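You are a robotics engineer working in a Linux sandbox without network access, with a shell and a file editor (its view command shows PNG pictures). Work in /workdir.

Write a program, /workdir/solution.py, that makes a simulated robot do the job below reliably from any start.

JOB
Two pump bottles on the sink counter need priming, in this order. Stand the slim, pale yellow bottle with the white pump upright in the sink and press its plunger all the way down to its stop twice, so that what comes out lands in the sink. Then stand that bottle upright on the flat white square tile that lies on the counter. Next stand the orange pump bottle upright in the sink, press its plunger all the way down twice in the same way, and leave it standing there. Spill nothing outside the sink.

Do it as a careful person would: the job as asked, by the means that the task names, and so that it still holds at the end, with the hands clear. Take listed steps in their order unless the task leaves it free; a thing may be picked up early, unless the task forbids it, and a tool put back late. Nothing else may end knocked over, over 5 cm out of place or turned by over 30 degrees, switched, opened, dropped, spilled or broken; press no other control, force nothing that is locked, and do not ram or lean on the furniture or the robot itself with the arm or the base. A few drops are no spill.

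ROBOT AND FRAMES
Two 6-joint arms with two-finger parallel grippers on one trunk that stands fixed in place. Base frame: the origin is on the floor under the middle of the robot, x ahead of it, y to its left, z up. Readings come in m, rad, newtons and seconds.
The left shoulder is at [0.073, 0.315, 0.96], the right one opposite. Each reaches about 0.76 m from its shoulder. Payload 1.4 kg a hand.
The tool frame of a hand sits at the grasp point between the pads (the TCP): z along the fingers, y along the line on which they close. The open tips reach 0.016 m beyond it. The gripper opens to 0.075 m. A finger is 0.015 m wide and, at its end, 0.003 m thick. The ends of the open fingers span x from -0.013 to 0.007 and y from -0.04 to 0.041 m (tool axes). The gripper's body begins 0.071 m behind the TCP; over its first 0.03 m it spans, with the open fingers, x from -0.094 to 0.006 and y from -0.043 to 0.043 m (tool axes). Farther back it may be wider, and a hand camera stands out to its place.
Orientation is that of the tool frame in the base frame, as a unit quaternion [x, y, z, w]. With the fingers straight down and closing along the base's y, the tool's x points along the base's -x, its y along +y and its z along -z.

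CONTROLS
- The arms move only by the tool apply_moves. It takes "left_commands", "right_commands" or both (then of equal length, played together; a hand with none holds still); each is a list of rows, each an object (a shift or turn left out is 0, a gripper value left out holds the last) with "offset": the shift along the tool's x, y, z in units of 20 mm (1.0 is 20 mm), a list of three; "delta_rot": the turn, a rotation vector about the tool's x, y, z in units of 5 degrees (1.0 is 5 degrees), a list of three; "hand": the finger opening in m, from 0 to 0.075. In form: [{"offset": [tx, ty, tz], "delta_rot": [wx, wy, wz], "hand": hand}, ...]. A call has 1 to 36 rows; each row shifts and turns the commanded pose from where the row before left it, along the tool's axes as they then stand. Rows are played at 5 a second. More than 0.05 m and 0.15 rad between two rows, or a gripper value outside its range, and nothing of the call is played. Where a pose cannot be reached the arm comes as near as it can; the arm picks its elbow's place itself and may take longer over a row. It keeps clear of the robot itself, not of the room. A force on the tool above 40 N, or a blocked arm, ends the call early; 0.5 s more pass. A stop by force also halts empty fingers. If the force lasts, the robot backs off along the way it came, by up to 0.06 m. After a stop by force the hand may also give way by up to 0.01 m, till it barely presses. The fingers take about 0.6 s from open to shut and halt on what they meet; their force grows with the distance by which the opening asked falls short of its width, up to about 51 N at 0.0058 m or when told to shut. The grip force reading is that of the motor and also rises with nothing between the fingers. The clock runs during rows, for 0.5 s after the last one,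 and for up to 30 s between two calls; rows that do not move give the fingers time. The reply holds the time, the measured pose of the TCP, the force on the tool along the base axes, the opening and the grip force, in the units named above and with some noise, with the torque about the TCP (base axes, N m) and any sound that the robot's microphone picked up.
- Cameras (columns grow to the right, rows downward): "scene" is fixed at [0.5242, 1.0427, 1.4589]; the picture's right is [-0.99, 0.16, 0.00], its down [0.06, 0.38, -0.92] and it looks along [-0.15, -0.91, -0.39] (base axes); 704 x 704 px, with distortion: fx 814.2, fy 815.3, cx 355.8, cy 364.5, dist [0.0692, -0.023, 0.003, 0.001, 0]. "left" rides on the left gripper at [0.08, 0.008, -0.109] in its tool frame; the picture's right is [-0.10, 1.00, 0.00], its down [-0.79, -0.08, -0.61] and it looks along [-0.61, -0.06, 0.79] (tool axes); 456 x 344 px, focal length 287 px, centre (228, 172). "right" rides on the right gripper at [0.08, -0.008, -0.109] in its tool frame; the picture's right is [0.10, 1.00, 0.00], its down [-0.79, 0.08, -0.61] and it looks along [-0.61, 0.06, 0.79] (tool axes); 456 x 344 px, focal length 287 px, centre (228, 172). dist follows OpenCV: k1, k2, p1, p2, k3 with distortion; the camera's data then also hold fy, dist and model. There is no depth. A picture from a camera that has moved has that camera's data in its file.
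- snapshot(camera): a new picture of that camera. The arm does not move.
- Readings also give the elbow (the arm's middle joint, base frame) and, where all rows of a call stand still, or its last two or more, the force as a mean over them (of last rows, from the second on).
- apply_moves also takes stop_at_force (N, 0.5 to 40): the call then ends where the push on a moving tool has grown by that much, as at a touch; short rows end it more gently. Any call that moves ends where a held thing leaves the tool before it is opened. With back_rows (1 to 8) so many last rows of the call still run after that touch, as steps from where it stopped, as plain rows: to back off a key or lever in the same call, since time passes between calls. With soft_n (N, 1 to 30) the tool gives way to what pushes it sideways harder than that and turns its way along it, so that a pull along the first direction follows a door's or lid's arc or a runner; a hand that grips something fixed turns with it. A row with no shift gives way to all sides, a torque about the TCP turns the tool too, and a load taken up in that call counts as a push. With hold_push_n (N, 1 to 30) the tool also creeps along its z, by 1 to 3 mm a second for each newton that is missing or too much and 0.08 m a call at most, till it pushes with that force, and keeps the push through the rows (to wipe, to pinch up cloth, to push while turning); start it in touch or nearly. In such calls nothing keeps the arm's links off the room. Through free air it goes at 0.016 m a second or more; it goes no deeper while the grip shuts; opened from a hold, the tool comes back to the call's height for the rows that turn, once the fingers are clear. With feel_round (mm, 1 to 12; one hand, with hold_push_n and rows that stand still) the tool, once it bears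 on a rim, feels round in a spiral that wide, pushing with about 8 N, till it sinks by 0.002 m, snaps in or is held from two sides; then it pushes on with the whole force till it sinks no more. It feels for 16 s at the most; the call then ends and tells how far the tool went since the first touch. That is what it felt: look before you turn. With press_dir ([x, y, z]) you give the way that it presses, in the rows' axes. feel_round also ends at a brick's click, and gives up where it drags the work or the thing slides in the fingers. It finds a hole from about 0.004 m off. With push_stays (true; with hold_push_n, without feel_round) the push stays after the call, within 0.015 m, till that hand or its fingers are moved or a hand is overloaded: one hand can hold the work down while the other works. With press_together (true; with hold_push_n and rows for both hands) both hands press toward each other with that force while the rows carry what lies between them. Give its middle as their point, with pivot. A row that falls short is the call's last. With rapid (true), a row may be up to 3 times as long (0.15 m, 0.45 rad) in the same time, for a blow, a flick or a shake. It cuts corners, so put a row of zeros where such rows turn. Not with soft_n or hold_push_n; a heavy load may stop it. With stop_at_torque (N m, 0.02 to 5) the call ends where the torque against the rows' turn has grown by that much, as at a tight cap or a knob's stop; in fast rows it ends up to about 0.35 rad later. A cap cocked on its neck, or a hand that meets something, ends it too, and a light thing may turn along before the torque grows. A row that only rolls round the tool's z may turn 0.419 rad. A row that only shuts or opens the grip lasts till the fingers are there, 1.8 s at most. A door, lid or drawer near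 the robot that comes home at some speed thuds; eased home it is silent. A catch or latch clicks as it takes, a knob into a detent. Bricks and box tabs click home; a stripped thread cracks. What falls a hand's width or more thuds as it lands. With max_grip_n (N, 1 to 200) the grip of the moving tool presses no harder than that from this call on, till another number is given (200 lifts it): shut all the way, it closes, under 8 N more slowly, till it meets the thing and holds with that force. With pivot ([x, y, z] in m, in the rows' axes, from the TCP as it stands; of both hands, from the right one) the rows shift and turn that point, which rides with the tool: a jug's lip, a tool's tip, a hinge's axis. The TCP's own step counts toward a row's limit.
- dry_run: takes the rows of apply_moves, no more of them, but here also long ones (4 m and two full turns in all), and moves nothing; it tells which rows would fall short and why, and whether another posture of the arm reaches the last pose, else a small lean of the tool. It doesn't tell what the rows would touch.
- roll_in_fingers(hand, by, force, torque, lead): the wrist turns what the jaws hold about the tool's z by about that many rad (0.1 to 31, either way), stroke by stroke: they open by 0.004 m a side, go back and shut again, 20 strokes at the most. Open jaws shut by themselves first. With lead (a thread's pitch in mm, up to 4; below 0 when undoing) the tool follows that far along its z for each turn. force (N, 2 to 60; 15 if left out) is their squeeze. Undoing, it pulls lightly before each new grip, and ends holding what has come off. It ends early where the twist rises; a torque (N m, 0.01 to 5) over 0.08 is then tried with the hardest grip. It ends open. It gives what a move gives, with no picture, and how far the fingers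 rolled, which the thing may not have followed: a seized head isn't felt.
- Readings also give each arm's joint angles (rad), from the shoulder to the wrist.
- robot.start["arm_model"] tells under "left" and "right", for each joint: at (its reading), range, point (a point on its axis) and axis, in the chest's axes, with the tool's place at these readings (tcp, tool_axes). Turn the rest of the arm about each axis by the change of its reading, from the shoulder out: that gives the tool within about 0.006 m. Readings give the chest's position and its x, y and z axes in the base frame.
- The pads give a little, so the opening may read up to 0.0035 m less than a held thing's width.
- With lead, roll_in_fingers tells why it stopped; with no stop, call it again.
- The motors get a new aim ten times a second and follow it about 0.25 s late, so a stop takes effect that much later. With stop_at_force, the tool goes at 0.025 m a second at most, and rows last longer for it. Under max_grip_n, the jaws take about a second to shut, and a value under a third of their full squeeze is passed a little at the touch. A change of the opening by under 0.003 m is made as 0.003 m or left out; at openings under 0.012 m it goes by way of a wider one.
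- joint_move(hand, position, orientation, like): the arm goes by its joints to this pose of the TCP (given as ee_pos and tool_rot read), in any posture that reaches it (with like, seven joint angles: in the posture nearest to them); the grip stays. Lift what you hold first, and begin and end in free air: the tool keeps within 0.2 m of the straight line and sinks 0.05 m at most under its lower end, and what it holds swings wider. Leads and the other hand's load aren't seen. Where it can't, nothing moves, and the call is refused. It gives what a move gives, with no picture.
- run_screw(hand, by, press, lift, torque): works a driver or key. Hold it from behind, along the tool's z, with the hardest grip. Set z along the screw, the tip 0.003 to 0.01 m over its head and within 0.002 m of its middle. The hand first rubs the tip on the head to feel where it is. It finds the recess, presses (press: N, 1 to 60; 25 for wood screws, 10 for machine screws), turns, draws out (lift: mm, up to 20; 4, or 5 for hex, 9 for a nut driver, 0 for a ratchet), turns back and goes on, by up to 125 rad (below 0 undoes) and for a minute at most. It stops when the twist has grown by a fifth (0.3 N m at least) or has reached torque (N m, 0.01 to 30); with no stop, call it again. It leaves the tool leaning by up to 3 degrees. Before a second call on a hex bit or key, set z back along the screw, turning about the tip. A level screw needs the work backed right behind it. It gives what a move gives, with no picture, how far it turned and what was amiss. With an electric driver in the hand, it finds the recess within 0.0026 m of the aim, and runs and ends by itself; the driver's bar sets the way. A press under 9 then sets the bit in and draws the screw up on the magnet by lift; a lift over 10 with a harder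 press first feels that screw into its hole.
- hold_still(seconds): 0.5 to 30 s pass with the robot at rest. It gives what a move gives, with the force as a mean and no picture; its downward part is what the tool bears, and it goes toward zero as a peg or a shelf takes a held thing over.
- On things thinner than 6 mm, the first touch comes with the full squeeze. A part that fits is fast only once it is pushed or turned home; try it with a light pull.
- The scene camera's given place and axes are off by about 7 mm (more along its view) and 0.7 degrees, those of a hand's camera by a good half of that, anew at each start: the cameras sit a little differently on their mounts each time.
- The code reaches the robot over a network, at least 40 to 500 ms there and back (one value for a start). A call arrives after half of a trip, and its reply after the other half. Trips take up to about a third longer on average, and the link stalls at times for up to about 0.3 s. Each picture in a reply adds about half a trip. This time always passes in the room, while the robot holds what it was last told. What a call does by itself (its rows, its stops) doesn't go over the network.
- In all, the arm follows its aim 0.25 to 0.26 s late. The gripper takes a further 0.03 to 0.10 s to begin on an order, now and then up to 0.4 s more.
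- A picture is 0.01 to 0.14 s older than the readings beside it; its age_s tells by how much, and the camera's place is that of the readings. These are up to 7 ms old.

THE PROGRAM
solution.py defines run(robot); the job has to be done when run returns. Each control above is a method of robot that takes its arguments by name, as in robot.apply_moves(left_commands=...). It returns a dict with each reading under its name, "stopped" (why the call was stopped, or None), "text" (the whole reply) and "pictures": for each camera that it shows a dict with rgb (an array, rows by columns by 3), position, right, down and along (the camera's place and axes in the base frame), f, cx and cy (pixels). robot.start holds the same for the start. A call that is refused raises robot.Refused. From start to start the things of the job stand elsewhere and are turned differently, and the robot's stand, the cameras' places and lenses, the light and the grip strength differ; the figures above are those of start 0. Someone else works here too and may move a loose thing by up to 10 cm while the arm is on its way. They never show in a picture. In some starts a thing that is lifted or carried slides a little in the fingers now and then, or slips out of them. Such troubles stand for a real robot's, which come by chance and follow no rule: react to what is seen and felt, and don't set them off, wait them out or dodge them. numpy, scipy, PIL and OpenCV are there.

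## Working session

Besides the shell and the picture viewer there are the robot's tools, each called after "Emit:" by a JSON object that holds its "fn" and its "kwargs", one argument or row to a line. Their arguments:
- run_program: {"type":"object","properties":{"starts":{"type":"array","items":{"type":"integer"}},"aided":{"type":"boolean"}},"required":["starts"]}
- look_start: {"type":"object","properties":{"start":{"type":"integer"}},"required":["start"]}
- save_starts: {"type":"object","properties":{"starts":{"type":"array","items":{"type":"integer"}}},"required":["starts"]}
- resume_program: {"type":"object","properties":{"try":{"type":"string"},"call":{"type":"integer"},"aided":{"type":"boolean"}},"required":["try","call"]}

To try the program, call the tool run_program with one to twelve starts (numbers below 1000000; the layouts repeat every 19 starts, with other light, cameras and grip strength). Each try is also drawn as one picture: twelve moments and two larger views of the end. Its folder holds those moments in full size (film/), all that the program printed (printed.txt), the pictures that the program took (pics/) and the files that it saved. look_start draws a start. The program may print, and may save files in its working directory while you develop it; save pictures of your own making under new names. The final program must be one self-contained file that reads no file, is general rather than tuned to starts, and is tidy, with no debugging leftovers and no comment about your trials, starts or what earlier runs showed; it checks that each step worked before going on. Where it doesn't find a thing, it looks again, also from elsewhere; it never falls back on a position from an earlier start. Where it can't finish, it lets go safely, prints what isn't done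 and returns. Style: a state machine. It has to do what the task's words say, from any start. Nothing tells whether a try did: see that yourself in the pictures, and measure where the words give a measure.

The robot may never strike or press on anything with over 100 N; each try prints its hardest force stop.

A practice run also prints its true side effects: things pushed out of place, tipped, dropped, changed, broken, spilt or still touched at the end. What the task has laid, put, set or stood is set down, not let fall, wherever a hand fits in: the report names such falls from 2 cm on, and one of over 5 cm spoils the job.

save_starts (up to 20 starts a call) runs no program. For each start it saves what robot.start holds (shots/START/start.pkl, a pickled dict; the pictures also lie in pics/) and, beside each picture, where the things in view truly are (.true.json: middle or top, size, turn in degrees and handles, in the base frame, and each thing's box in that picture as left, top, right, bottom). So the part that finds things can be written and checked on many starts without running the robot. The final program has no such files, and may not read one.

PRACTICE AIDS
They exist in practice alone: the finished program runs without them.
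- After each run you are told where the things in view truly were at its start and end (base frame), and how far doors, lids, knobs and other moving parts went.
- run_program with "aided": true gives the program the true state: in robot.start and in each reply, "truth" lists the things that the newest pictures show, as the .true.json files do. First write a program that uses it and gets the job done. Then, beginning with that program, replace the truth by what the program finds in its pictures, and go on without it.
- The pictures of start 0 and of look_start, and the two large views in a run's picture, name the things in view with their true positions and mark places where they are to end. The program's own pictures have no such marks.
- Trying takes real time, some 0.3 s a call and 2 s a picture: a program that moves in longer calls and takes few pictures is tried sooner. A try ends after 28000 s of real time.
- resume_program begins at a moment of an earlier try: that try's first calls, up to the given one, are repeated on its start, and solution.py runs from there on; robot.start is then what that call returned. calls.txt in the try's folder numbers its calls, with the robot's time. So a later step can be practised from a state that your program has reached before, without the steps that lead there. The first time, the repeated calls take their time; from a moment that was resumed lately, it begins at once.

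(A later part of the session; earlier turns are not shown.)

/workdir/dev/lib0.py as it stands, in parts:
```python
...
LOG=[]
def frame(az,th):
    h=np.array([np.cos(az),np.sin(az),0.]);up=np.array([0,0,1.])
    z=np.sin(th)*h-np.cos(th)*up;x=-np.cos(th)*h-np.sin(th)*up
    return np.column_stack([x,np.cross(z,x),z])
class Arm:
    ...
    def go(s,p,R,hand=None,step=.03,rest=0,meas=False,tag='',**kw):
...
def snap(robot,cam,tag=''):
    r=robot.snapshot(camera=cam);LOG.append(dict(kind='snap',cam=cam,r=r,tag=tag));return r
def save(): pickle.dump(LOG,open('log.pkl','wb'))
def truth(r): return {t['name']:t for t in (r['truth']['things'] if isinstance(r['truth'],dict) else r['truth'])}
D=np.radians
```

Emit:
{"fn": "run_program", "kwargs": {
  "starts": [0],
  "aided": true
}}

```text
start 0: the program ran to its end; ended at 51 s after 48 calls; force stops 0; side effects: none; picture: runs/002_start0/film.png
truly, at the start (base frame, m): cleanser bottle middle [0.459, 0.51, 0.966], turned -68.0 degrees; care sink top [0.695, 0.14, 0.724], turned -90.0 degrees; cleanser bottle pump middle [0.457, 0.509, 1.079], slid to -0.0 (shut 0.0, open 0.013); white swatch tile middle [0.492, -0.261, 0.884], turned -127.0 degrees; shower oil bottle middle [0.49, -0.043, 0.969], turned 42.0 degrees; shower oil bottle pump middle [0.491, -0.044, 1.084], slid to -0.0 (shut 0.0, open 0.013); toothbrush middle [0.53, -0.48, 0.889], turned 0.0 degrees; dental drawer middle [0.608, -0.36, 0.747], slid to 0.0 (shut 0.0, open 0.366); measuring beaker middle [0.66, -0.126, 0.935], turned -90.0 degrees; white electric toothbrush middle [0.7, -0.39, 0.994], turned -90.0 degrees; rolled face cloth middle [0.558, -0.63, 0.899]; soap drawer middle [0.608, 0.635, 0.747], slid to 0.0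 (shut 0.0, open 0.366); wax pot middle [0.57, 0.87, 0.925], turned -90.0 degrees; toothbrush charger middle [0.82, -0.39, 0.902], turned -90.0 degrees
truly, at the end (base frame, m): cleanser bottle middle [0.459, 0.51, 0.966], turned -68.0 degrees; care sink top [0.695, 0.14, 0.724], turned -90.0 degrees; cleanser bottle pump middle [0.457, 0.509, 1.079], slid to -0.0 (shut 0.0, open 0.013); white swatch tile middle [0.492, -0.261, 0.884], turned -127.0 degrees; shower oil bottle middle [0.49, -0.043, 0.969], turned 42.0 degrees; shower oil bottle pump middle [0.491, -0.044, 1.084], slid to -0.0 (shut 0.0, open 0.013); toothbrush middle [0.53, -0.48, 0.889], turned 0.0 degrees
truly, parts that move: cleanser bottle pump slides from 0 (shut) to 13 (open) mm: -0 at the start, -0 to -0 on the way, -0 at the end; shower oil bottle pump slides from 0 (shut) to 13 (open) mm: -0 at the start, -0 to -0 on the way, -0 at the end; dental drawer slides from 0 (shut) to 366 (open) mm: 0 at the start, 0 to 0 on the way, 0 at the end; soap drawer slides from 0 (shut) to 366 (open) mm: 0 at the start, 0 to 0 on the way, 0 at the end; white electric toothbrush key slides from 0 (shut) to 2 (open) mm: -0 at the start, -0 to -0 on the way, -0 at the end
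0.2999, 1.213]
right joints allow a turn about the tool's z of: [2.269, -2.269]
chest position: [0.0, -0.0001, 0.96]
chest axes: [[1.0, 0.0, 0.0], [0.0, 1.0, 0.0], [0.0, 0.0, 1.0]]
left look t 16.2 cmd [0.2949 0.3855 1.12  ] err mm [ 0.5  0.3 -1. ] rot [ 0.19  0.27 -0.44] F [-2.1  0.8 -4.1] w 0.075 0.0 None []
left look t 18.2 cmd [0.31 0.3  1.12] err mm [ 1.5 -0.1 -1.2] rot [ 0.11  0.34 -0.03] F [0.5 1.1 0. ] w 0.075 0.1 None []
left look t 20.2 cmd [0.2949 0.2145 1.12  ] err mm [-0.7  0.7 -0.4] rot [ 0.04 -0.01  0.14] F [-1.8  1.7 -2.1] w 0.075 0.2 None []
left look t 22.1 cmd [0.2648 0.1566 1.12  ] err mm [-1.3 -0.2 -0.9] rot [0.12 0.2  0.15] F [-0.3  1.3 -2.2] w 0.075 0.1 None []
left look t 23.9 cmd [0.3458 0.135  1.14  ] err mm [-0.4  0.   1.1] rot [-0.01 -0.36 -0.11] F [-2.   0.4 -3. ] w 0.075 0.1 None []
left look t 26.3 cmd [0.39 0.3  1.14] err mm [-1.2 -0.2  0.5] rot [-0.36  0.09 -0.02] F [-2.4 -1.3 -2.8] w 0.075 0.1 None []
left look t 27.9 cmd [0.36 0.3  1.19] err mm [ 0.2 -0.6 -1.2] rot [-0.15  0.38 -0.07] F [-0.8 -0.5 -1.1] w 0.075 0.1 None []
left look t 30.0 cmd [0.31 0.3  1.09] err mm [1.3 0.6 1.6] rot [-0.04 -0.04 -0.23] F [ 2.2 -1.3  2.4] w 0.075 0.0 None []
left look t 32.2 cmd [0.26 0.3  1.05] err mm [ 0.8 -0.4  3.5] rot [ 0.11  0.33 -0.04] F [0.7 0.6 2.4] w 0.075 0.0 None []
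taken
right look t 34.5 cmd [ 0.2949 -0.3855  1.12  ] err mm [-1.5 -0.4 -0.8] rot [ 0.09 -0.04 -0.11] F [-0.6  0.9 -0.8] w 0.075 0.1 None []
right look t 36.5 cmd [ 0.31 -0.3   1.12] err mm [-1.9  0.2 -0.8] rot [-0.08 -0.02  0.14] F [-0.4  0.1  1.4] w 0.075 0.1 None []
right look t 38.5 cmd [ 0.2949 -0.2145  1.12  ] err mm [-0.4  1.3  0. ] rot [0.15 0.23 0.29] F [-2.4 -2.2 -3.2] w 0.075 0.0 None []
right look t 40.4 cmd [ 0.2648 -0.1566  1.12  ] err mm [0.  1.9 0. ] rot [ 0.1  -0.13  0.28] F [ 0.6 -0.4  0.3] w 0.075 0.0 None []
right look t 42.2 cmd [ 0.3458 -0.135   1.14  ] err mm [-2.6  1.6  0.4] rot [ 0.13 -0.46  0.05] F [-3.2 -0.5 -4.2] w 0.075 0.0 None []
right look t 44.6 cmd [ 0.39 -0.3   1.14] err mm [-1.5  0.5  0. ] rot [ 0.41  0.09 -0.23] F [-1.9 -0.3 -3.4] w 0.075 0.1 None []
right look t 46.3 cmd [ 0.36 -0.3   1.19] err mm [ 1.1 -0.1 -2.7] rot [0.   0.38 0.  ] F [0.8 0.2 1.5] w 0.075 0.1 None []
right look t 48.3 cmd [ 0.31 -0.3   1.09] err mm [0.6 0.5 0. ] rot [ 0.09  0.08 -0.13] F [ 1.7 -0.6  1.8] w 0.075 0.1 None []
right look t 50.5 cmd [ 0.26 -0.3   1.05] err mm [-0.4 -0.4  1.4] rot [ 0.26 -0.03  0.02] F [ 1.1 -1.3  0.5] w 0.075 0.0 None []
taken
```

```bash
cd /workdir; ls -R runs/002_start0 | head -100; head -c 6000 runs/002_start0/printed.txt; head -20 runs/002_start0/calls.txt
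```

```text
runs/002_start0:
calls.txt
film
film.png
log.pkl
pics
printed.txt
solution.py

runs/002_start0/film:
00_0s.png
01_6s.png
02_12s.png
03_18s.png
04_24s.png
05_30s.png
06_33s.png
07_39s.png
08_45s.png
09_51s.png
10_51s.png
11_51s.png

runs/002_start0/pics:
000_left.json
000_left.png
000_right.json
000_right.png
000_scene.json
000_scene.png
014_left.json
014_left.png
017_left.json
017_left.png
019_left.json
019_left.png
021_left.json
021_left.png
024_left.json
024_left.png
026_left.json
026_left.png
028_left.json
028_left.png
031_left.json
031_left.png
033_left.json
033_left.png
034_scene.json
034_scene.png
036_right.json
036_right.png
038_right.json
038_right.png
041_right.json
041_right.png
043_right.json
043_right.png
045_right.json
045_right.png
048_right.json
048_right.png
050_right.json
050_right.png
052_right.json
052_right.png
055_right.json
055_right.png
056_scene.json
056_scene.png
['Refused', 'start']
left back t 2.6 cmd [0.1755 0.4633 0.93  ] err mm [ 2.6  1.7 -0.6] rot [ 0.15 -0.05  0.47] F [2.1 2.5 1. ] w 0.075 0.1 None []
t: 2.6
left_ee_pos: [0.1781, 0.465, 0.9294]
left_tool_rot: [-0.456, 0.89, -0.001, 0.001]
left_wrist_force: [2.1, 2.5, 1.0]
left_torque: [0.02, 0.04, -0.06]
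left_gripper_width: 0.075
left_grip_force: 0.1
left_joint angles: [-0.951, -0.075, 0.0, 2.1, 1.115, 1.569, -0.003]
left_elbow: [0.0599, 0.3001, 1.2231]
right_ee_pos: [0.3983, -0.2983, 0.8853]
right_tool_rot: [-0.004, 1.0, 0.004, 0.002]
right_wrist_force: [0.2, 0.9, -0.3]
right_torque: [-0.01, 0.0, -0.01]
right_gripper_width: 0.075
right_grip_force: 0.0
right_joint angles: [0.002, 0.466, 0.0, 1.627, 1.044, 1.564, -0.003]
right_elbow: [0.1991, -0.3001, 1.1959]
left joints allow a turn about the tool's z of: [2.094, -2.094]
chest position: [0.0, -0.0001, 0.96]
chest axes: [[1.0, 0.0, 0.0], [0.0, 1.0, 0.0], [0.0, 0.0, 1.0]]
['stopped', 'text', 't', 'left_ee_pos', 'left_tool_rot', 'left_wrist_force', 'left_torque', 'left_gripper_width', 'left_grip_force', 'left_joint angles', 'left_elbow', 'right_ee_pos', 'right_tool_rot', 'right_wrist_force', 'right_torque', 'right_gripper_width', 'right_grip_force', 'right_joint angles', 'right_elbow', "left joints allow a turn about the tool's z of", 'chest position', 'chest axes', 'truth', 'pictures']
left zero t 3.4 cmd [0.1755 0.4633 0.93  ] err mm [ 2.5  1.7 -0.6] rot [ 0.15 -0.05  0.47] F [2.1 2.1 0.1] w 0.075 0.1 None []
left zero t 4.3 cmd [0.1755 0.4633 0.93  ] err mm [ 2.4  1.7 -0.6] rot [ 0.15 -0.05  0.47] F [ 2.1  1.3 -0.3] w 0.075 0.0 None []
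left up t 5.9 cmd [0.1871 0.4796 1.06  ] err mm [ 1.4  1.3 -4.4] rot [-0.21  0.43  0.18] F [ 1.3  0.5 -2.6] w 0.075 0.0 None []
left zero t 7.3 cmd [0.1871 0.4796 1.06  ] err mm [ 1.3  1.4 -4.4] rot [-0.21  0.43  0.18] F [ 1.  -0.5 -1.5] w 0.075 0.0 None []
t: 7.3
left_ee_pos: [0.1884, 0.481, 1.0556]
left_tool_rot: [-0.452, 0.876, 0.08, 0.15]
left_wrist_force: [1.0, -0.5, -1.5]
left_mean force: [1.13, -0.49, -1.76]
left_torque: [0.1, -0.03, 0.03]
left_gripper_width: 0.075
left_grip_force: 0.0
left_joint angles: [-0.951, -0.29, 0.0, 1.761, 1.326, 1.576, 0.002]
left_elbow: [0.0278, 0.2549, 1.213]
right_ee_pos: [0.3983, -0.2983, 0.8853]
right_tool_rot: [-0.004, 1.0, 0.004, 0.002]
right_wrist_force: [0.1, 0.2, 0.2]
right_mean force: [0.08, 0.14, 0.04]
right_torque: [-0.02, 0.01, 0.02]
right_gripper_width: 0.075
right_grip_force: 0.1
right_joint angles: [0.002, 0.466, 0.0, 1.627, 1.044, 1.564, -0.003]
right_elbow: [0.1991, -0.3001, 1.1959]
left joints allow a turn about the tool's z of: [2.269, -2.269]
chest position: [0.0, -0.0001, 0.96]
chest axes: [[1.0, 0.0, 0.0], [0.0, 1.0, 0.0], [0.0, 0.0, 1.0]]
right back t 9.0 cmd [ 0.26   -0.2991  0.93  ] err mm [ 2.3  0.1 -0.4] rot [-0.11 -0.34  0.16] F [ 4.6 -1.   0.9] w 0.075 0.1 None []
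t: 9.0
left_ee_pos: [0.1884, 0.481, 1.0557]
left_tool_rot: [-0.452, 0.876, 0.08, 0.15]
left_wrist_force: [0.5, -1.4, -2.9]
left_torque: [0.06, 0.0, 0.08]
left_gripper_width: 0.075
left_grip_force: 0.2
left_joint angles: [-0.951, -0.29, 0.0, 1.761, 1.326, 1.574, 0.002]
left_elbow: [0.0278, 0.2549, 1.213]
right_ee_pos: [0.2623, -0.299, 0.9296]
right_tool_rot: [-0.001, 1.0, 0.001, 0.003]
right_wrist_force: [4.6, -1.0, 0.9]
right_torque: [0.02, -0.05, 0.04]
right_gripper_width: 0.075
right_grip_force: 0.1
right_joint angles: [0.003, -0.082, 0.0, 2.105, 1.114, 1.569, 0.002]
right_elbow: [0.0592, -0.3, 1.2232]
right joints allow a turn about the tool's z of: [2.094, -2.269]
chest position: [0.0, -0.0001, 0.96]
chest axes: [[1.0, 0.0, 0.0], [0.0, 1.0, 0.0], [0.0, 0.0, 1.0]]
['stopped', 'text', 't', 'left_ee_pos', 'left_tool_rot', 'left_wrist_force', 'left_torque', 'left_gripper_width', 'left_grip_force', 'left_joint angles', 'left_elbow', 'right_ee_pos', 'right_tool_rot', 'right_wrist_force', 'right_torque', 'right_gripper_width', 'right_grip_force', 'right_joint angles', 'right_elbow', "right joints allow a turn about the tool's z of", 'chest position', 'chest axes', 'truth', 'pictures']
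right zero t 9.8 cmd [ 0.26   -0.2991  0.93  ] err mm [ 2.3  0.3 -0.4] rot [-0.11 -0.34  0.16] F [ 2.7 -0.2  0.9] w 0.075 0.1 None []
right zero t 10.7 cmd [ 0.26   -0.2991  0.93  ] err mm [ 2.2  0.3 -0.4] rot [-0.11 -0.34  0.16] F [ 3.3 -1.2  0.9] w 0.075 0.1 None []
right up t 12.3 cmd [ 0.28  -0.299  1.06 ] err mm [ 1.   0.1 -2.6] rot [0.16 0.55 0.01] F [ 1.2 -0.6 -0.7] w 0.075 0.2 None []
right zero t 13.8 cmd [ 0.28  -0.299  1.06 ] err mm [ 1.  -0.  -2.5] rot [0.18 0.55 0.12] F [-1.3  0.4 -1.3] w 0.075 0.1 None []
t: 13.8
left_ee_pos: [0.1884, 0.4811, 1.056]
left_tool_rot: [-0.452, 0.875, 0.08, 0.151]
left_wrist_force: [0.5, 0.4, -2.8]
left_mean force: [0.98, -0.34, -1.78]
left_torque: [0.08, -0.01, 0.06]
left_gripper_width: 0.075
left_grip_force: 0.1
left_joint angles: [-0.951, -0.29, 0.0, 1.761, 1.326, 1.574, 0.002]
left_elbow: [0.0278, 0.2549, 1.213]
right_ee_pos: [0.281, -0.299, 1.0575]
right_tool_rot: [-0.001, 0.986, -0.001, 0.169]
right_wrist_force: [-1.3, 0.4, -1.3]
right_mean force: [0.37, -0.4, -1.71]
right_torque: [0.0, -0.03, 0.01]
right_gripper_width: 0.075
right_grip_force: 0.1
right_joint angles: [0.007, -0.29, 0.0, 1.754, 1.335, 1.574, 0.005]
right_elbow: [0.0051, -0.2999, 1.213]
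right joints allow a turn about the tool's z of: [2.269, -2.269]
chest position: [0.0, -0.0001, 0.96]
chest axes: [[1.0, 0.0, 0.0], [0.0, 1.0, 0.0], [0.0, 0.0, 1.0]]
left look t 16.2 cmd [0.2949 0.3855 1.12  ] err mm [ 0.5  0.3 -1. ] rot [ 0.19  0.27 -0.44] F [-2.1  0.8 -4.1] w 0.075 0.0 None []
left look t 18.2 cmd [0.31 0.3  1.12] err mm [ 1.5 -0.1 -1.2] rot [ 0.11  0.34 -0.03] F [0.5 1.1 0. ] w 0.075 0.1 None []
left look t 20.2 cmd [0.2949 0.2145 1.12  ] err mm [-0.7  0.7 -0.4] rot [ 0.04 -0.01  0.14] F [-1.8  1.7 -2.1] w 0.075 0.2 None []
left look t 22.1 cmd [0.2648 0.1566 1.12  ] err mm [-1.3 -0.2 -0.9] rot [0.12 0.2  0.15] F [-0.3  1.3 -2.2] w 0.075 0.1 None []
left look t 23.9 cmd [0.3458 0.135  1.14  ]1 2.6 s apply_moves
2 3.4 s apply_moves
3 4.3 s apply_moves
4 5.9 s apply_moves
5 7.3 s apply_moves
6 9.0 s apply_moves
7 9.8 s apply_moves
8 10.7 s apply_moves
9 12.3 s apply_moves
10 13.8 s apply_moves
11 16.2 s apply_moves
12 16.3 s snapshot
13 18.2 s apply_moves
14 18.4 s snapshot
15 20.2 s apply_moves
16 20.4 s snapshot
17 22.1 s apply_moves
18 22.2 s snapshot
19 23.9 s apply_moves
20 24.0 s snapshot
```

View /workdir/runs/002_start0/film.png

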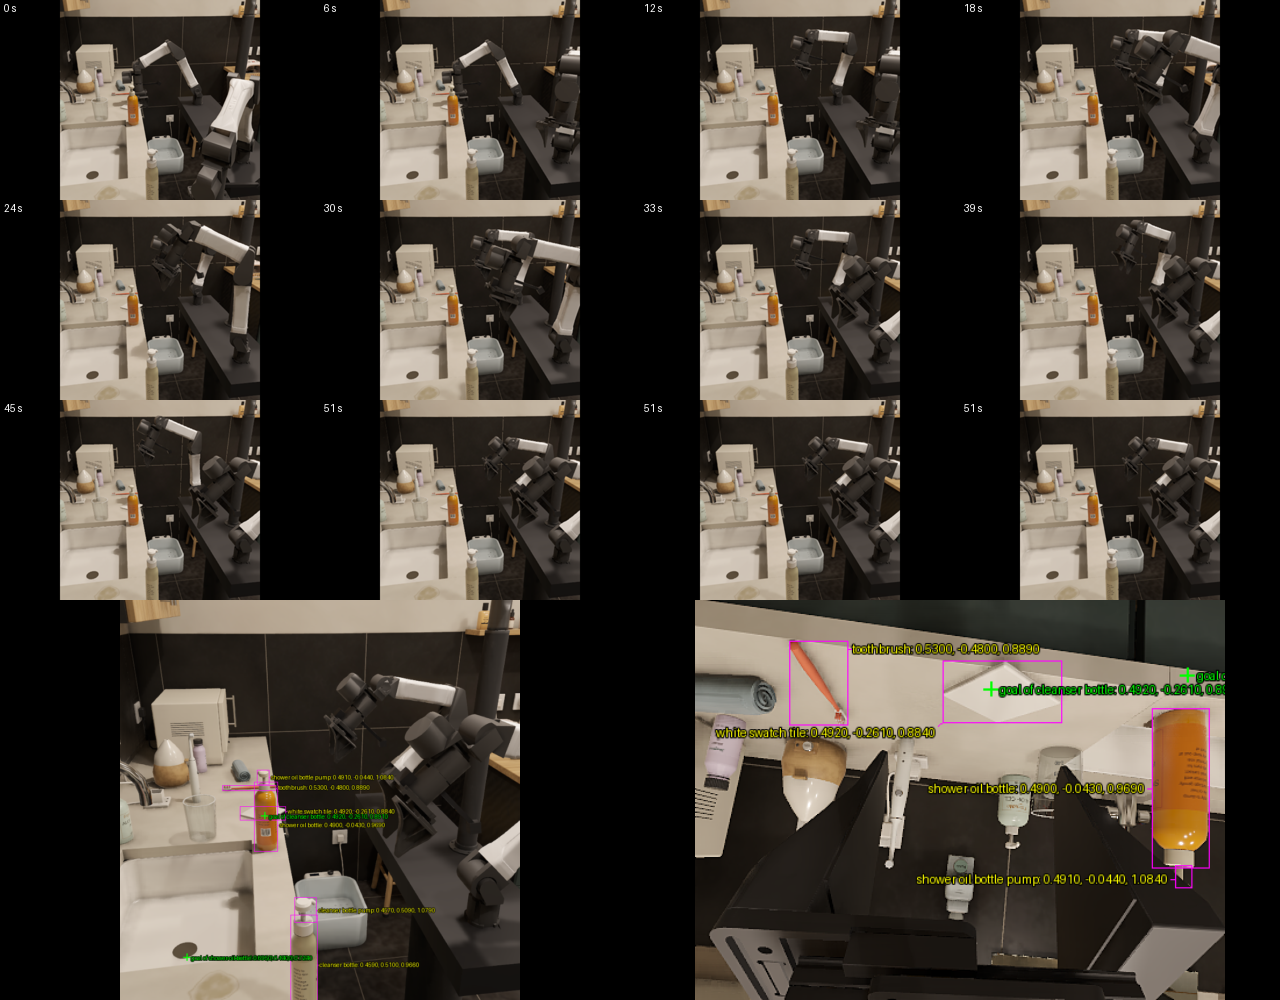

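```bash
cd /workdir; cat > dev/vw.py <<'E'
import pickle,numpy as np,cv2,sys
def proj(c,P):
    d=np.atleast_2d(P)-c['position'];z=d@c['along']
    x=d@c['right']/z;y=d@c['down']/z
    if 'dist' in c:
        k1,k2,p1,p2,k3=c['dist'];r2=x*x+y*y;g=1+k1*r2+k2*r2*r2
        x,y=x*g+2*p1*x*y+p2*(r2+2*x*x),y*g+p1*(r2+2*y*y)+2*p2*x*y
    return np.c_[c['f']*x+c['cx'],c.get('fy',c['f'])*y+c['cy']]
def things(r):
    t=r.get('truth') or []
    return t['things'] if isinstance(t,dict) else t
def sheet(ims,n,path):
    h=max(i.shape[0] for i in ims);w=max(i.shape[1] for i in ims)
    ims=[cv2.copyMakeBorder(i,0,h-i.shape[0],0,w-i.shape[1],0) for i in ims]
    while len(ims)%n: ims.append(ims[0]*0)
    cv2.imwrite(path,np.vstack([np.hstack(ims[i:i+n]) for i in range(0,len(ims),n)]))
if __name__=='__main__':
    L=pickle.load(open(sys.argv[1]+'/log.pkl','rb'));ims=[]
    for i,e in enumerate(L):
        if e['kind']=='snap' and e['cam']!='scene':
            c=e['r']['pictures'][e['cam']];im=c['rgb'][:,:,::-1].copy()
            for t in things(e['r']):
                if 'box' in t and 'drawer' not in t['name'] and len(sys.argv)>2:
                    b=t['box'];cv2.rectangle(im,b[:2],b[2:],(255,0,255))
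                    u=proj(c,t.get('centre',t.get('top')))[0];cv2.circle(im,(int(u[0]),int(u[1])),2,(0,255,0),-1)
            im=im[::-1,::-1].copy();cv2.putText(im,f"{i} {e['cam']} {e['tag']}",(4,14),0,.5,(0,255,255));ims.append(im)
    sheet(ims,4,'v/a.png')
E
python3 dev/vw.py runs/002_start0 b
```

```text
(no output)
```

View /workdir/v/a.png

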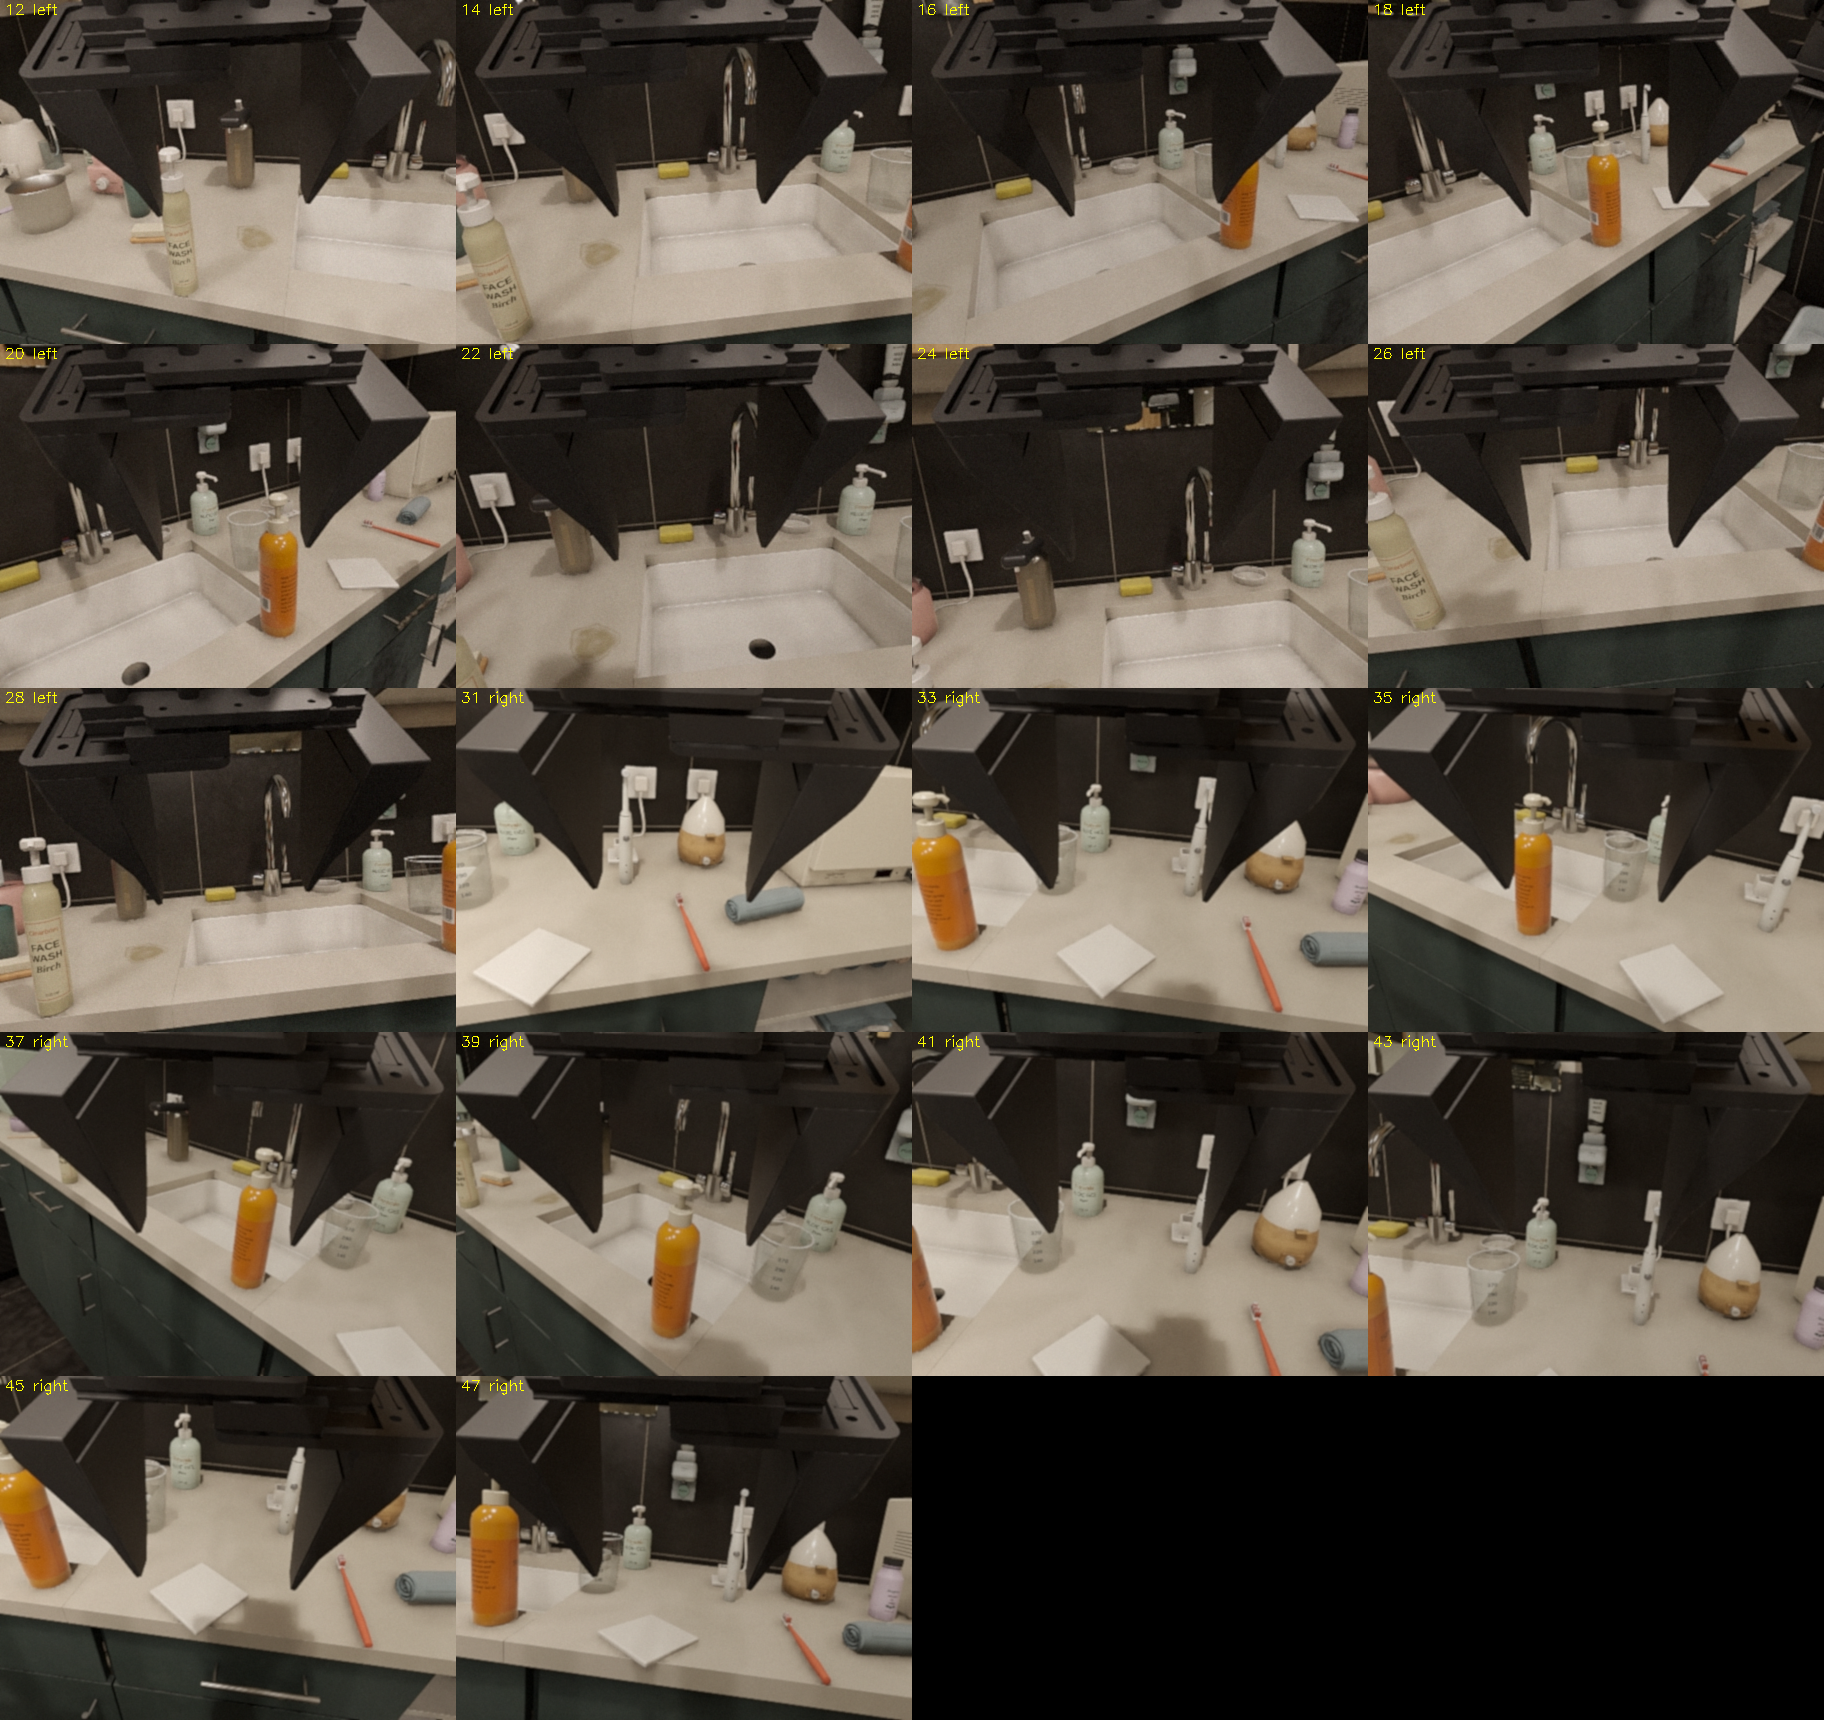

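```bash
cd /workdir; python3 -c "
import pickle
L=pickle.load(open('runs/002_start0/log.pkl','rb'))
print(L[12]['r'].keys())
for t in L[12]['r']['truth']: print(t)
print({k:v for k,v in L[12]['r']['pictures']['left'].items() if k!='rgb'})
for i in (11,12,13,14,15,33,34): print(i,[t['name'] for t in L[i]['r']['truth']])
"
```

```text
dict_keys(['stopped', 'text', 'taken', 'truth', 'pictures'])
{'name': 'cleanser bottle', 'centre': [0.459, 0.51, 0.966], 'size': [0.037, 0.037, 0.173], 'yaw': -68.0, 'tilt': 0, 'foot_top_z': [0.88, 1.053]}
{'name': 'care sink', 'top': [0.695, 0.14, 0.724], 'size': [0.38, 0.26], 'yaw': -90.0}
{'name': 'cleanser bottle pump', 'centre': [0.457, 0.509, 1.079], 'handles': [[0.459, 0.51, 1.085]], 'moves': 'slides', 'axis': [0.0, 0.0, -1.0], 'now': -0.0, 'shut_open': [0.0, 0.013]}
{'name': 'white swatch tile', 'centre': [0.492, -0.261, 0.884], 'size': [0.1, 0.1, 0.008], 'yaw': -127.0, 'tilt': 0, 'foot_top_z': [0.88, 0.888]}
{'name': 'shower oil bottle', 'centre': [0.49, -0.043, 0.969], 'size': [0.052, 0.052, 0.178], 'yaw': 42.0, 'tilt': 0, 'foot_top_z': [0.88, 1.058]}
{'name': 'shower oil bottle pump', 'centre': [0.491, -0.044, 1.084], 'handles': [[0.49, -0.043, 1.09]], 'moves': 'slides', 'axis': [0.0, 0.0, -1.0], 'now': -0.0, 'shut_open': [0.0, 0.013]}
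{'name': 'toothbrush', 'centre': [0.53, -0.48, 0.889], 'size': [0.183, 0.011, 0.018], 'yaw': 0.0, 'tilt': 0, 'foot_top_z': [0.88, 0.898]}
{'name': 'nail brush', 'centre': [0.56, 0.614, 0.893], 'size': [0.085, 0.034, 0.026], 'yaw': -75.0, 'tilt': 0, 'foot_top_z': [0.88, 0.906]}
{'name': 'measuring beaker', 'centre': [0.66, -0.126, 0.935], 'size': [0.084, 0.08, 0.11], 'yaw': -90.0, 'tilt': 0, 'foot_top_z': [0.88, 0.99]}
{'name': 'white electric toothbrush', 'centre': [0.7, -0.39, 0.994], 'size': [0.027, 0.025, 0.228], 'yaw': -90.0, 'tilt': 0, 'foot_top_z': [0.88, 1.107]}
{'position': array([0.1757, 0.3509, 1.1731]), 'right': array([-0.267 ,  0.9628,  0.0416]), 'down': array([0.3816, 0.0659, 0.922 ]), 'along': array([ 0.8849,  0.2622, -0.3849]), 'f': 286.8, 'cx': 228.0, 'cy': 172.0, 'age_s': 0.041}
11 ['cleanser bottle', 'care sink', 'cleanser bottle pump', 'white swatch tile', 'shower oil bottle', 'shower oil bottle pump', 'toothbrush', 'measuring beaker', 'white electric toothbrush']
12 ['cleanser bottle', 'care sink', 'cleanser bottle pump', 'white swatch tile', 'shower oil bottle', 'shower oil bottle pump', 'toothbrush', 'nail brush', 'measuring beaker', 'white electric toothbrush']
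13 ['cleanser bottle', 'care sink', 'cleanser bottle pump', 'white swatch tile', 'shower oil bottle', 'shower oil bottle pump', 'toothbrush', 'measuring beaker', 'white electric toothbrush']
14 ['cleanser bottle', 'care sink', 'cleanser bottle pump', 'white swatch tile', 'shower oil bottle', 'shower oil bottle pump', 'toothbrush', 'measuring beaker', 'white electric toothbrush']
15 ['cleanser bottle', 'care sink', 'cleanser bottle pump', 'white swatch tile', 'shower oil bottle', 'shower oil bottle pump', 'toothbrush', 'measuring beaker', 'white electric toothbrush']
33 ['cleanser bottle', 'care sink', 'cleanser bottle pump', 'white swatch tile', 'shower oil bottle', 'shower oil bottle pump', 'toothbrush', 'white electric toothbrush', 'measuring beaker']
34 ['cleanser bottle', 'care sink', 'cleanser bottle pump', 'white swatch tile', 'shower oil bottle', 'shower oil bottle pump', 'measuring beaker', 'toothbrush']
```

```bash
cd /workdir; python3 - <<'E'
import re
s=open('dev/vw.py').read()
a=s.index("                if 'box' in t");b=s.index("            im=im[::-1")
s=s[:a]+"                if len(sys.argv)>2: draw(im,c,t)\n"+s[b:]
s=s.replace("if __name__","""def poly(im,c,P,col=(255,0,255),closed=True):
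    P=np.array(P)
    if ((P-c['position'])@c['along']).min()<.02: return
    cv2.polylines(im,[np.round((proj(c,P)-.5).clip(-3000,3000)*16).astype(np.int32)],closed,col,1,cv2.LINE_AA,4)
def draw(im,c,t):
    n=t['name']
    if n.endswith('bottle'):
        p=np.array(t['centre']);v=np.cross(p-c['position'],[0,0,1]);v*=t['size'][0]/2/np.linalg.norm(v);u=np.array([0,0,t['size'][2]/2])
        poly(im,c,[p-u-v,p-u+v,p+u+v,p+u,p+u+[0,0,.032],p+u,p+u-v])
    if 'tile' in n:
        a=np.radians(t['yaw'])+np.pi/4+np.arange(4)*np.pi/2
        poly(im,c,np.array(t['centre'])+np.c_[.0707*np.cos(a),.0707*np.sin(a),a*0+.004])
    if 'sink' in n:
        for z,hx,hy in ((0,.13,.19),(.156,.17,.23)): poly(im,c,np.array(t['top'])+[[hx,hy,z],[-hx,hy,z],[-hx,-hy,z],[hx,-hy,z]],(0,255,0))
if __name__""").replace("sheet(ims,4,'v/a.png')","sheet(ims[eval('np.s_['+(sys.argv[3] if len(sys.argv)>3 else ':')+']')],4,'v/a.png')")
open('dev/vw.py','w').write(s)
E
python3 dev/vw.py runs/002_start0 b 0:16:2
python3 - <<'E'
import sys;sys.path.insert(0,'dev')
from vw import *
import json
ims=[]
for s in (6,14):
    d=pickle.load(open(f'shots/{s}/start.pkl','rb'));c=d['pictures']['scene'];im=c['rgb'][:,:,::-1].copy()
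    for t in json.load(open(f'shots/{s}/pics/000_scene.true.json'))['things']: draw(im,c,t)
    ims.append(im[250:])
sheet(ims,2,'v/b.png')
E
```

```text
(no output)
```

View /workdir/v/a.png

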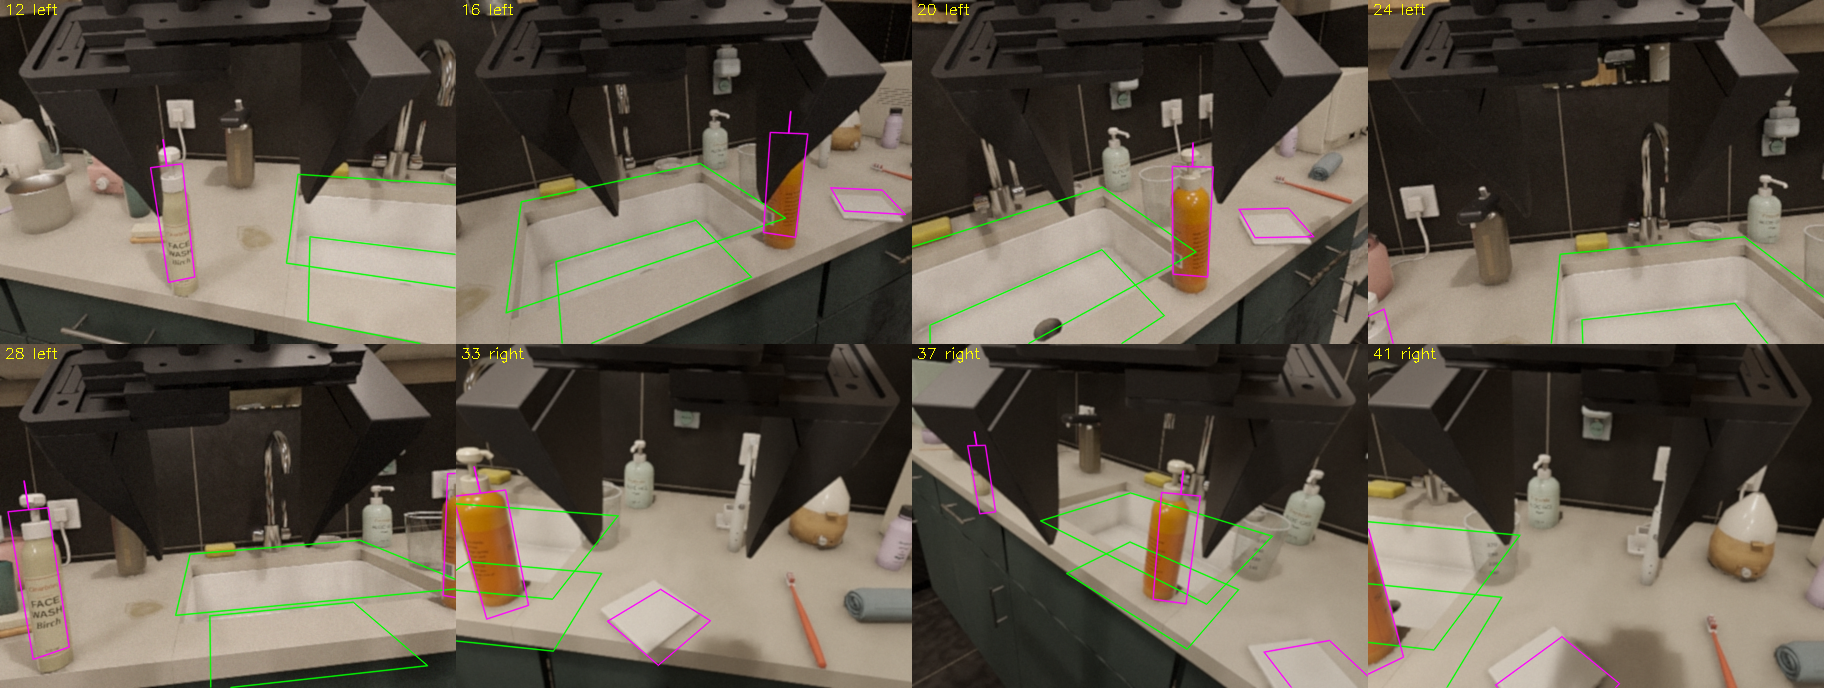

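View /workdir/v/b.png

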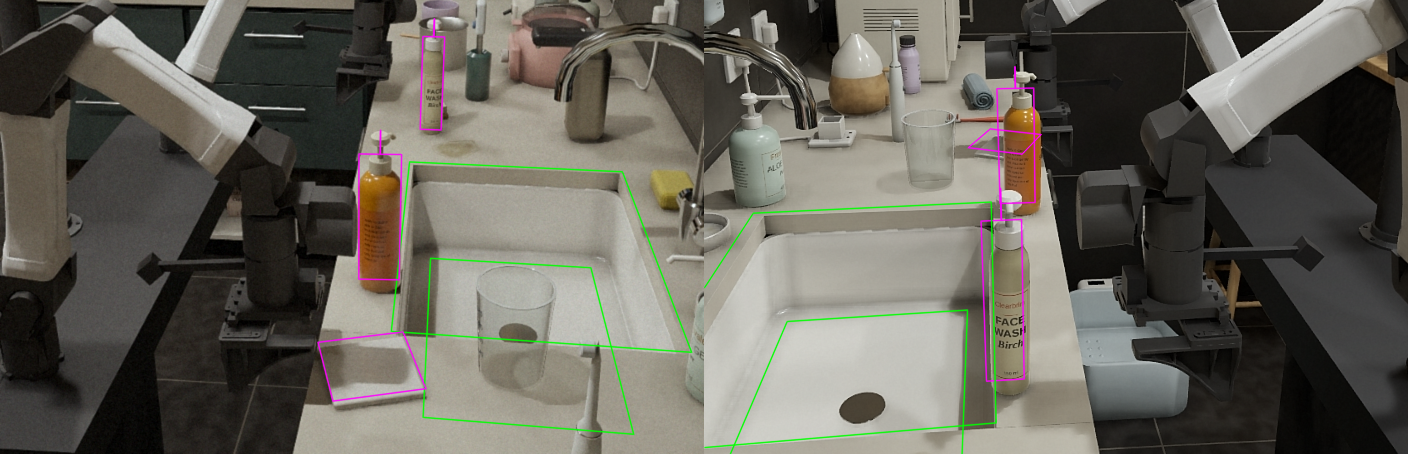

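```bash
cd /workdir; cat >> dev/lib0.py <<'E'
def show(a,n='cleanser bottle'):
    T=truth(a.r)
    if n in T:
        b=T[n];p=T.get(n+' pump',{})
        print('     bottle',b['centre'],'tilt',b['tilt'],'yaw',b['yaw'],'foot',b['foot_top_z'][0],'top',p.get('handles'),'now',p.get('now'),'tcp',a.p,'T',a.r[a.side+'_torque'])
def hv(az): return np.array([np.cos(az),np.sin(az),0])
def rise(a):
    az=a.az(a.p);h=hv(az)
    a.go(a.base+.2*h+[0,0,.93],frame(az,0),tag='back')
    a.go(a.base+.22*h+[0,0,1.08],frame(az,D(25)),tag='up')
UP=np.array([0,0,1.])
E
cat dev/lib0.py - > solution.py <<'E'
def run(robot):
  try:
    LOG.append(dict(kind='start',r=robot.start,tag='start'))
    T=truth(robot.start)
    L,Rr=Arm(robot,'left'),Arm(robot,'right')
    rise(L);rise(Rr)
    a=L;th=D(42)
    a.go([.35,.3,1.12],frame(0,th))
    a.go([.62,.33,.98],frame(0,th),hand=0.0,rest=3)
    snap(robot,'scene');snap(robot,'left','shut')
    a.go([.62,.33,.98],frame(0,th),hand=0.026,rest=3)
    snap(robot,'left','26')
    a.go([.35,.3,1.12],frame(0,th),hand=.075)
    b=np.array(T['cleanser bottle']['centre']);b[2]=.88+.163
    az=a.az(b);R=frame(az,th)
    a.go(b-.1*hv(az)+.04*UP,R,tag='pre');snap(robot,'left','pre')
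    a.go(b-.04*hv(az)+.02*UP,R,tag='pre');snap(robot,'left','pre2')
    a.go(b,R,tag='at',step=.01);snap(robot,'left','at');show(a)
    a.go(b,R,hand=0.,tag='shut',rest=2);show(a);snap(robot,'left','held');snap(robot,'scene')
    a.go(b+.04*UP,R,tag='lift',step=.01,rest=2);show(a);snap(robot,'left','lifted')
    s=np.array([T['care sink']['top'][0]-.10,0.0,b[2]+.04]);
    az2=a.az(s);R=frame(az2,th)
    a.go(a.base+.48*hv(0)+s[2]*UP,frame(0,th));show(a)
    a.go([.6,.18,s[2]-.01],frame(a.az([.6,.18]),D(46)));show(a)
    s[1]=.04;az2=a.az(s);R=frame(az2,th)
    s[2]=.95
    a.go(s,R);show(a);snap(robot,'left','over')
    s[2]=.724+.163+.02
    a.go(s,R,rest=2);show(a)
    for k in range(10):
        a.go(a.cp-.003*UP,R,rest=2,tag='down');show(a)
    snap(robot,'left','down');snap(robot,'scene')
    a.go(a.p,R,hand=.035,rest=2,tag='open');show(a)
    a.go(a.cp,R,hand=.075,rest=2,tag='open');show(a)
    snap(robot,'left','open')
    a.go(a.cp+.075*UP,R,rest=2,tag='up');show(a)
    snap(robot,'left','above')
    a.go(a.cp,R,hand=0.,rest=2,tag='shut');show(a)
    snap(robot,'left','above shut');snap(robot,'scene')
  finally: save()
E
```

```text
(no output)
```

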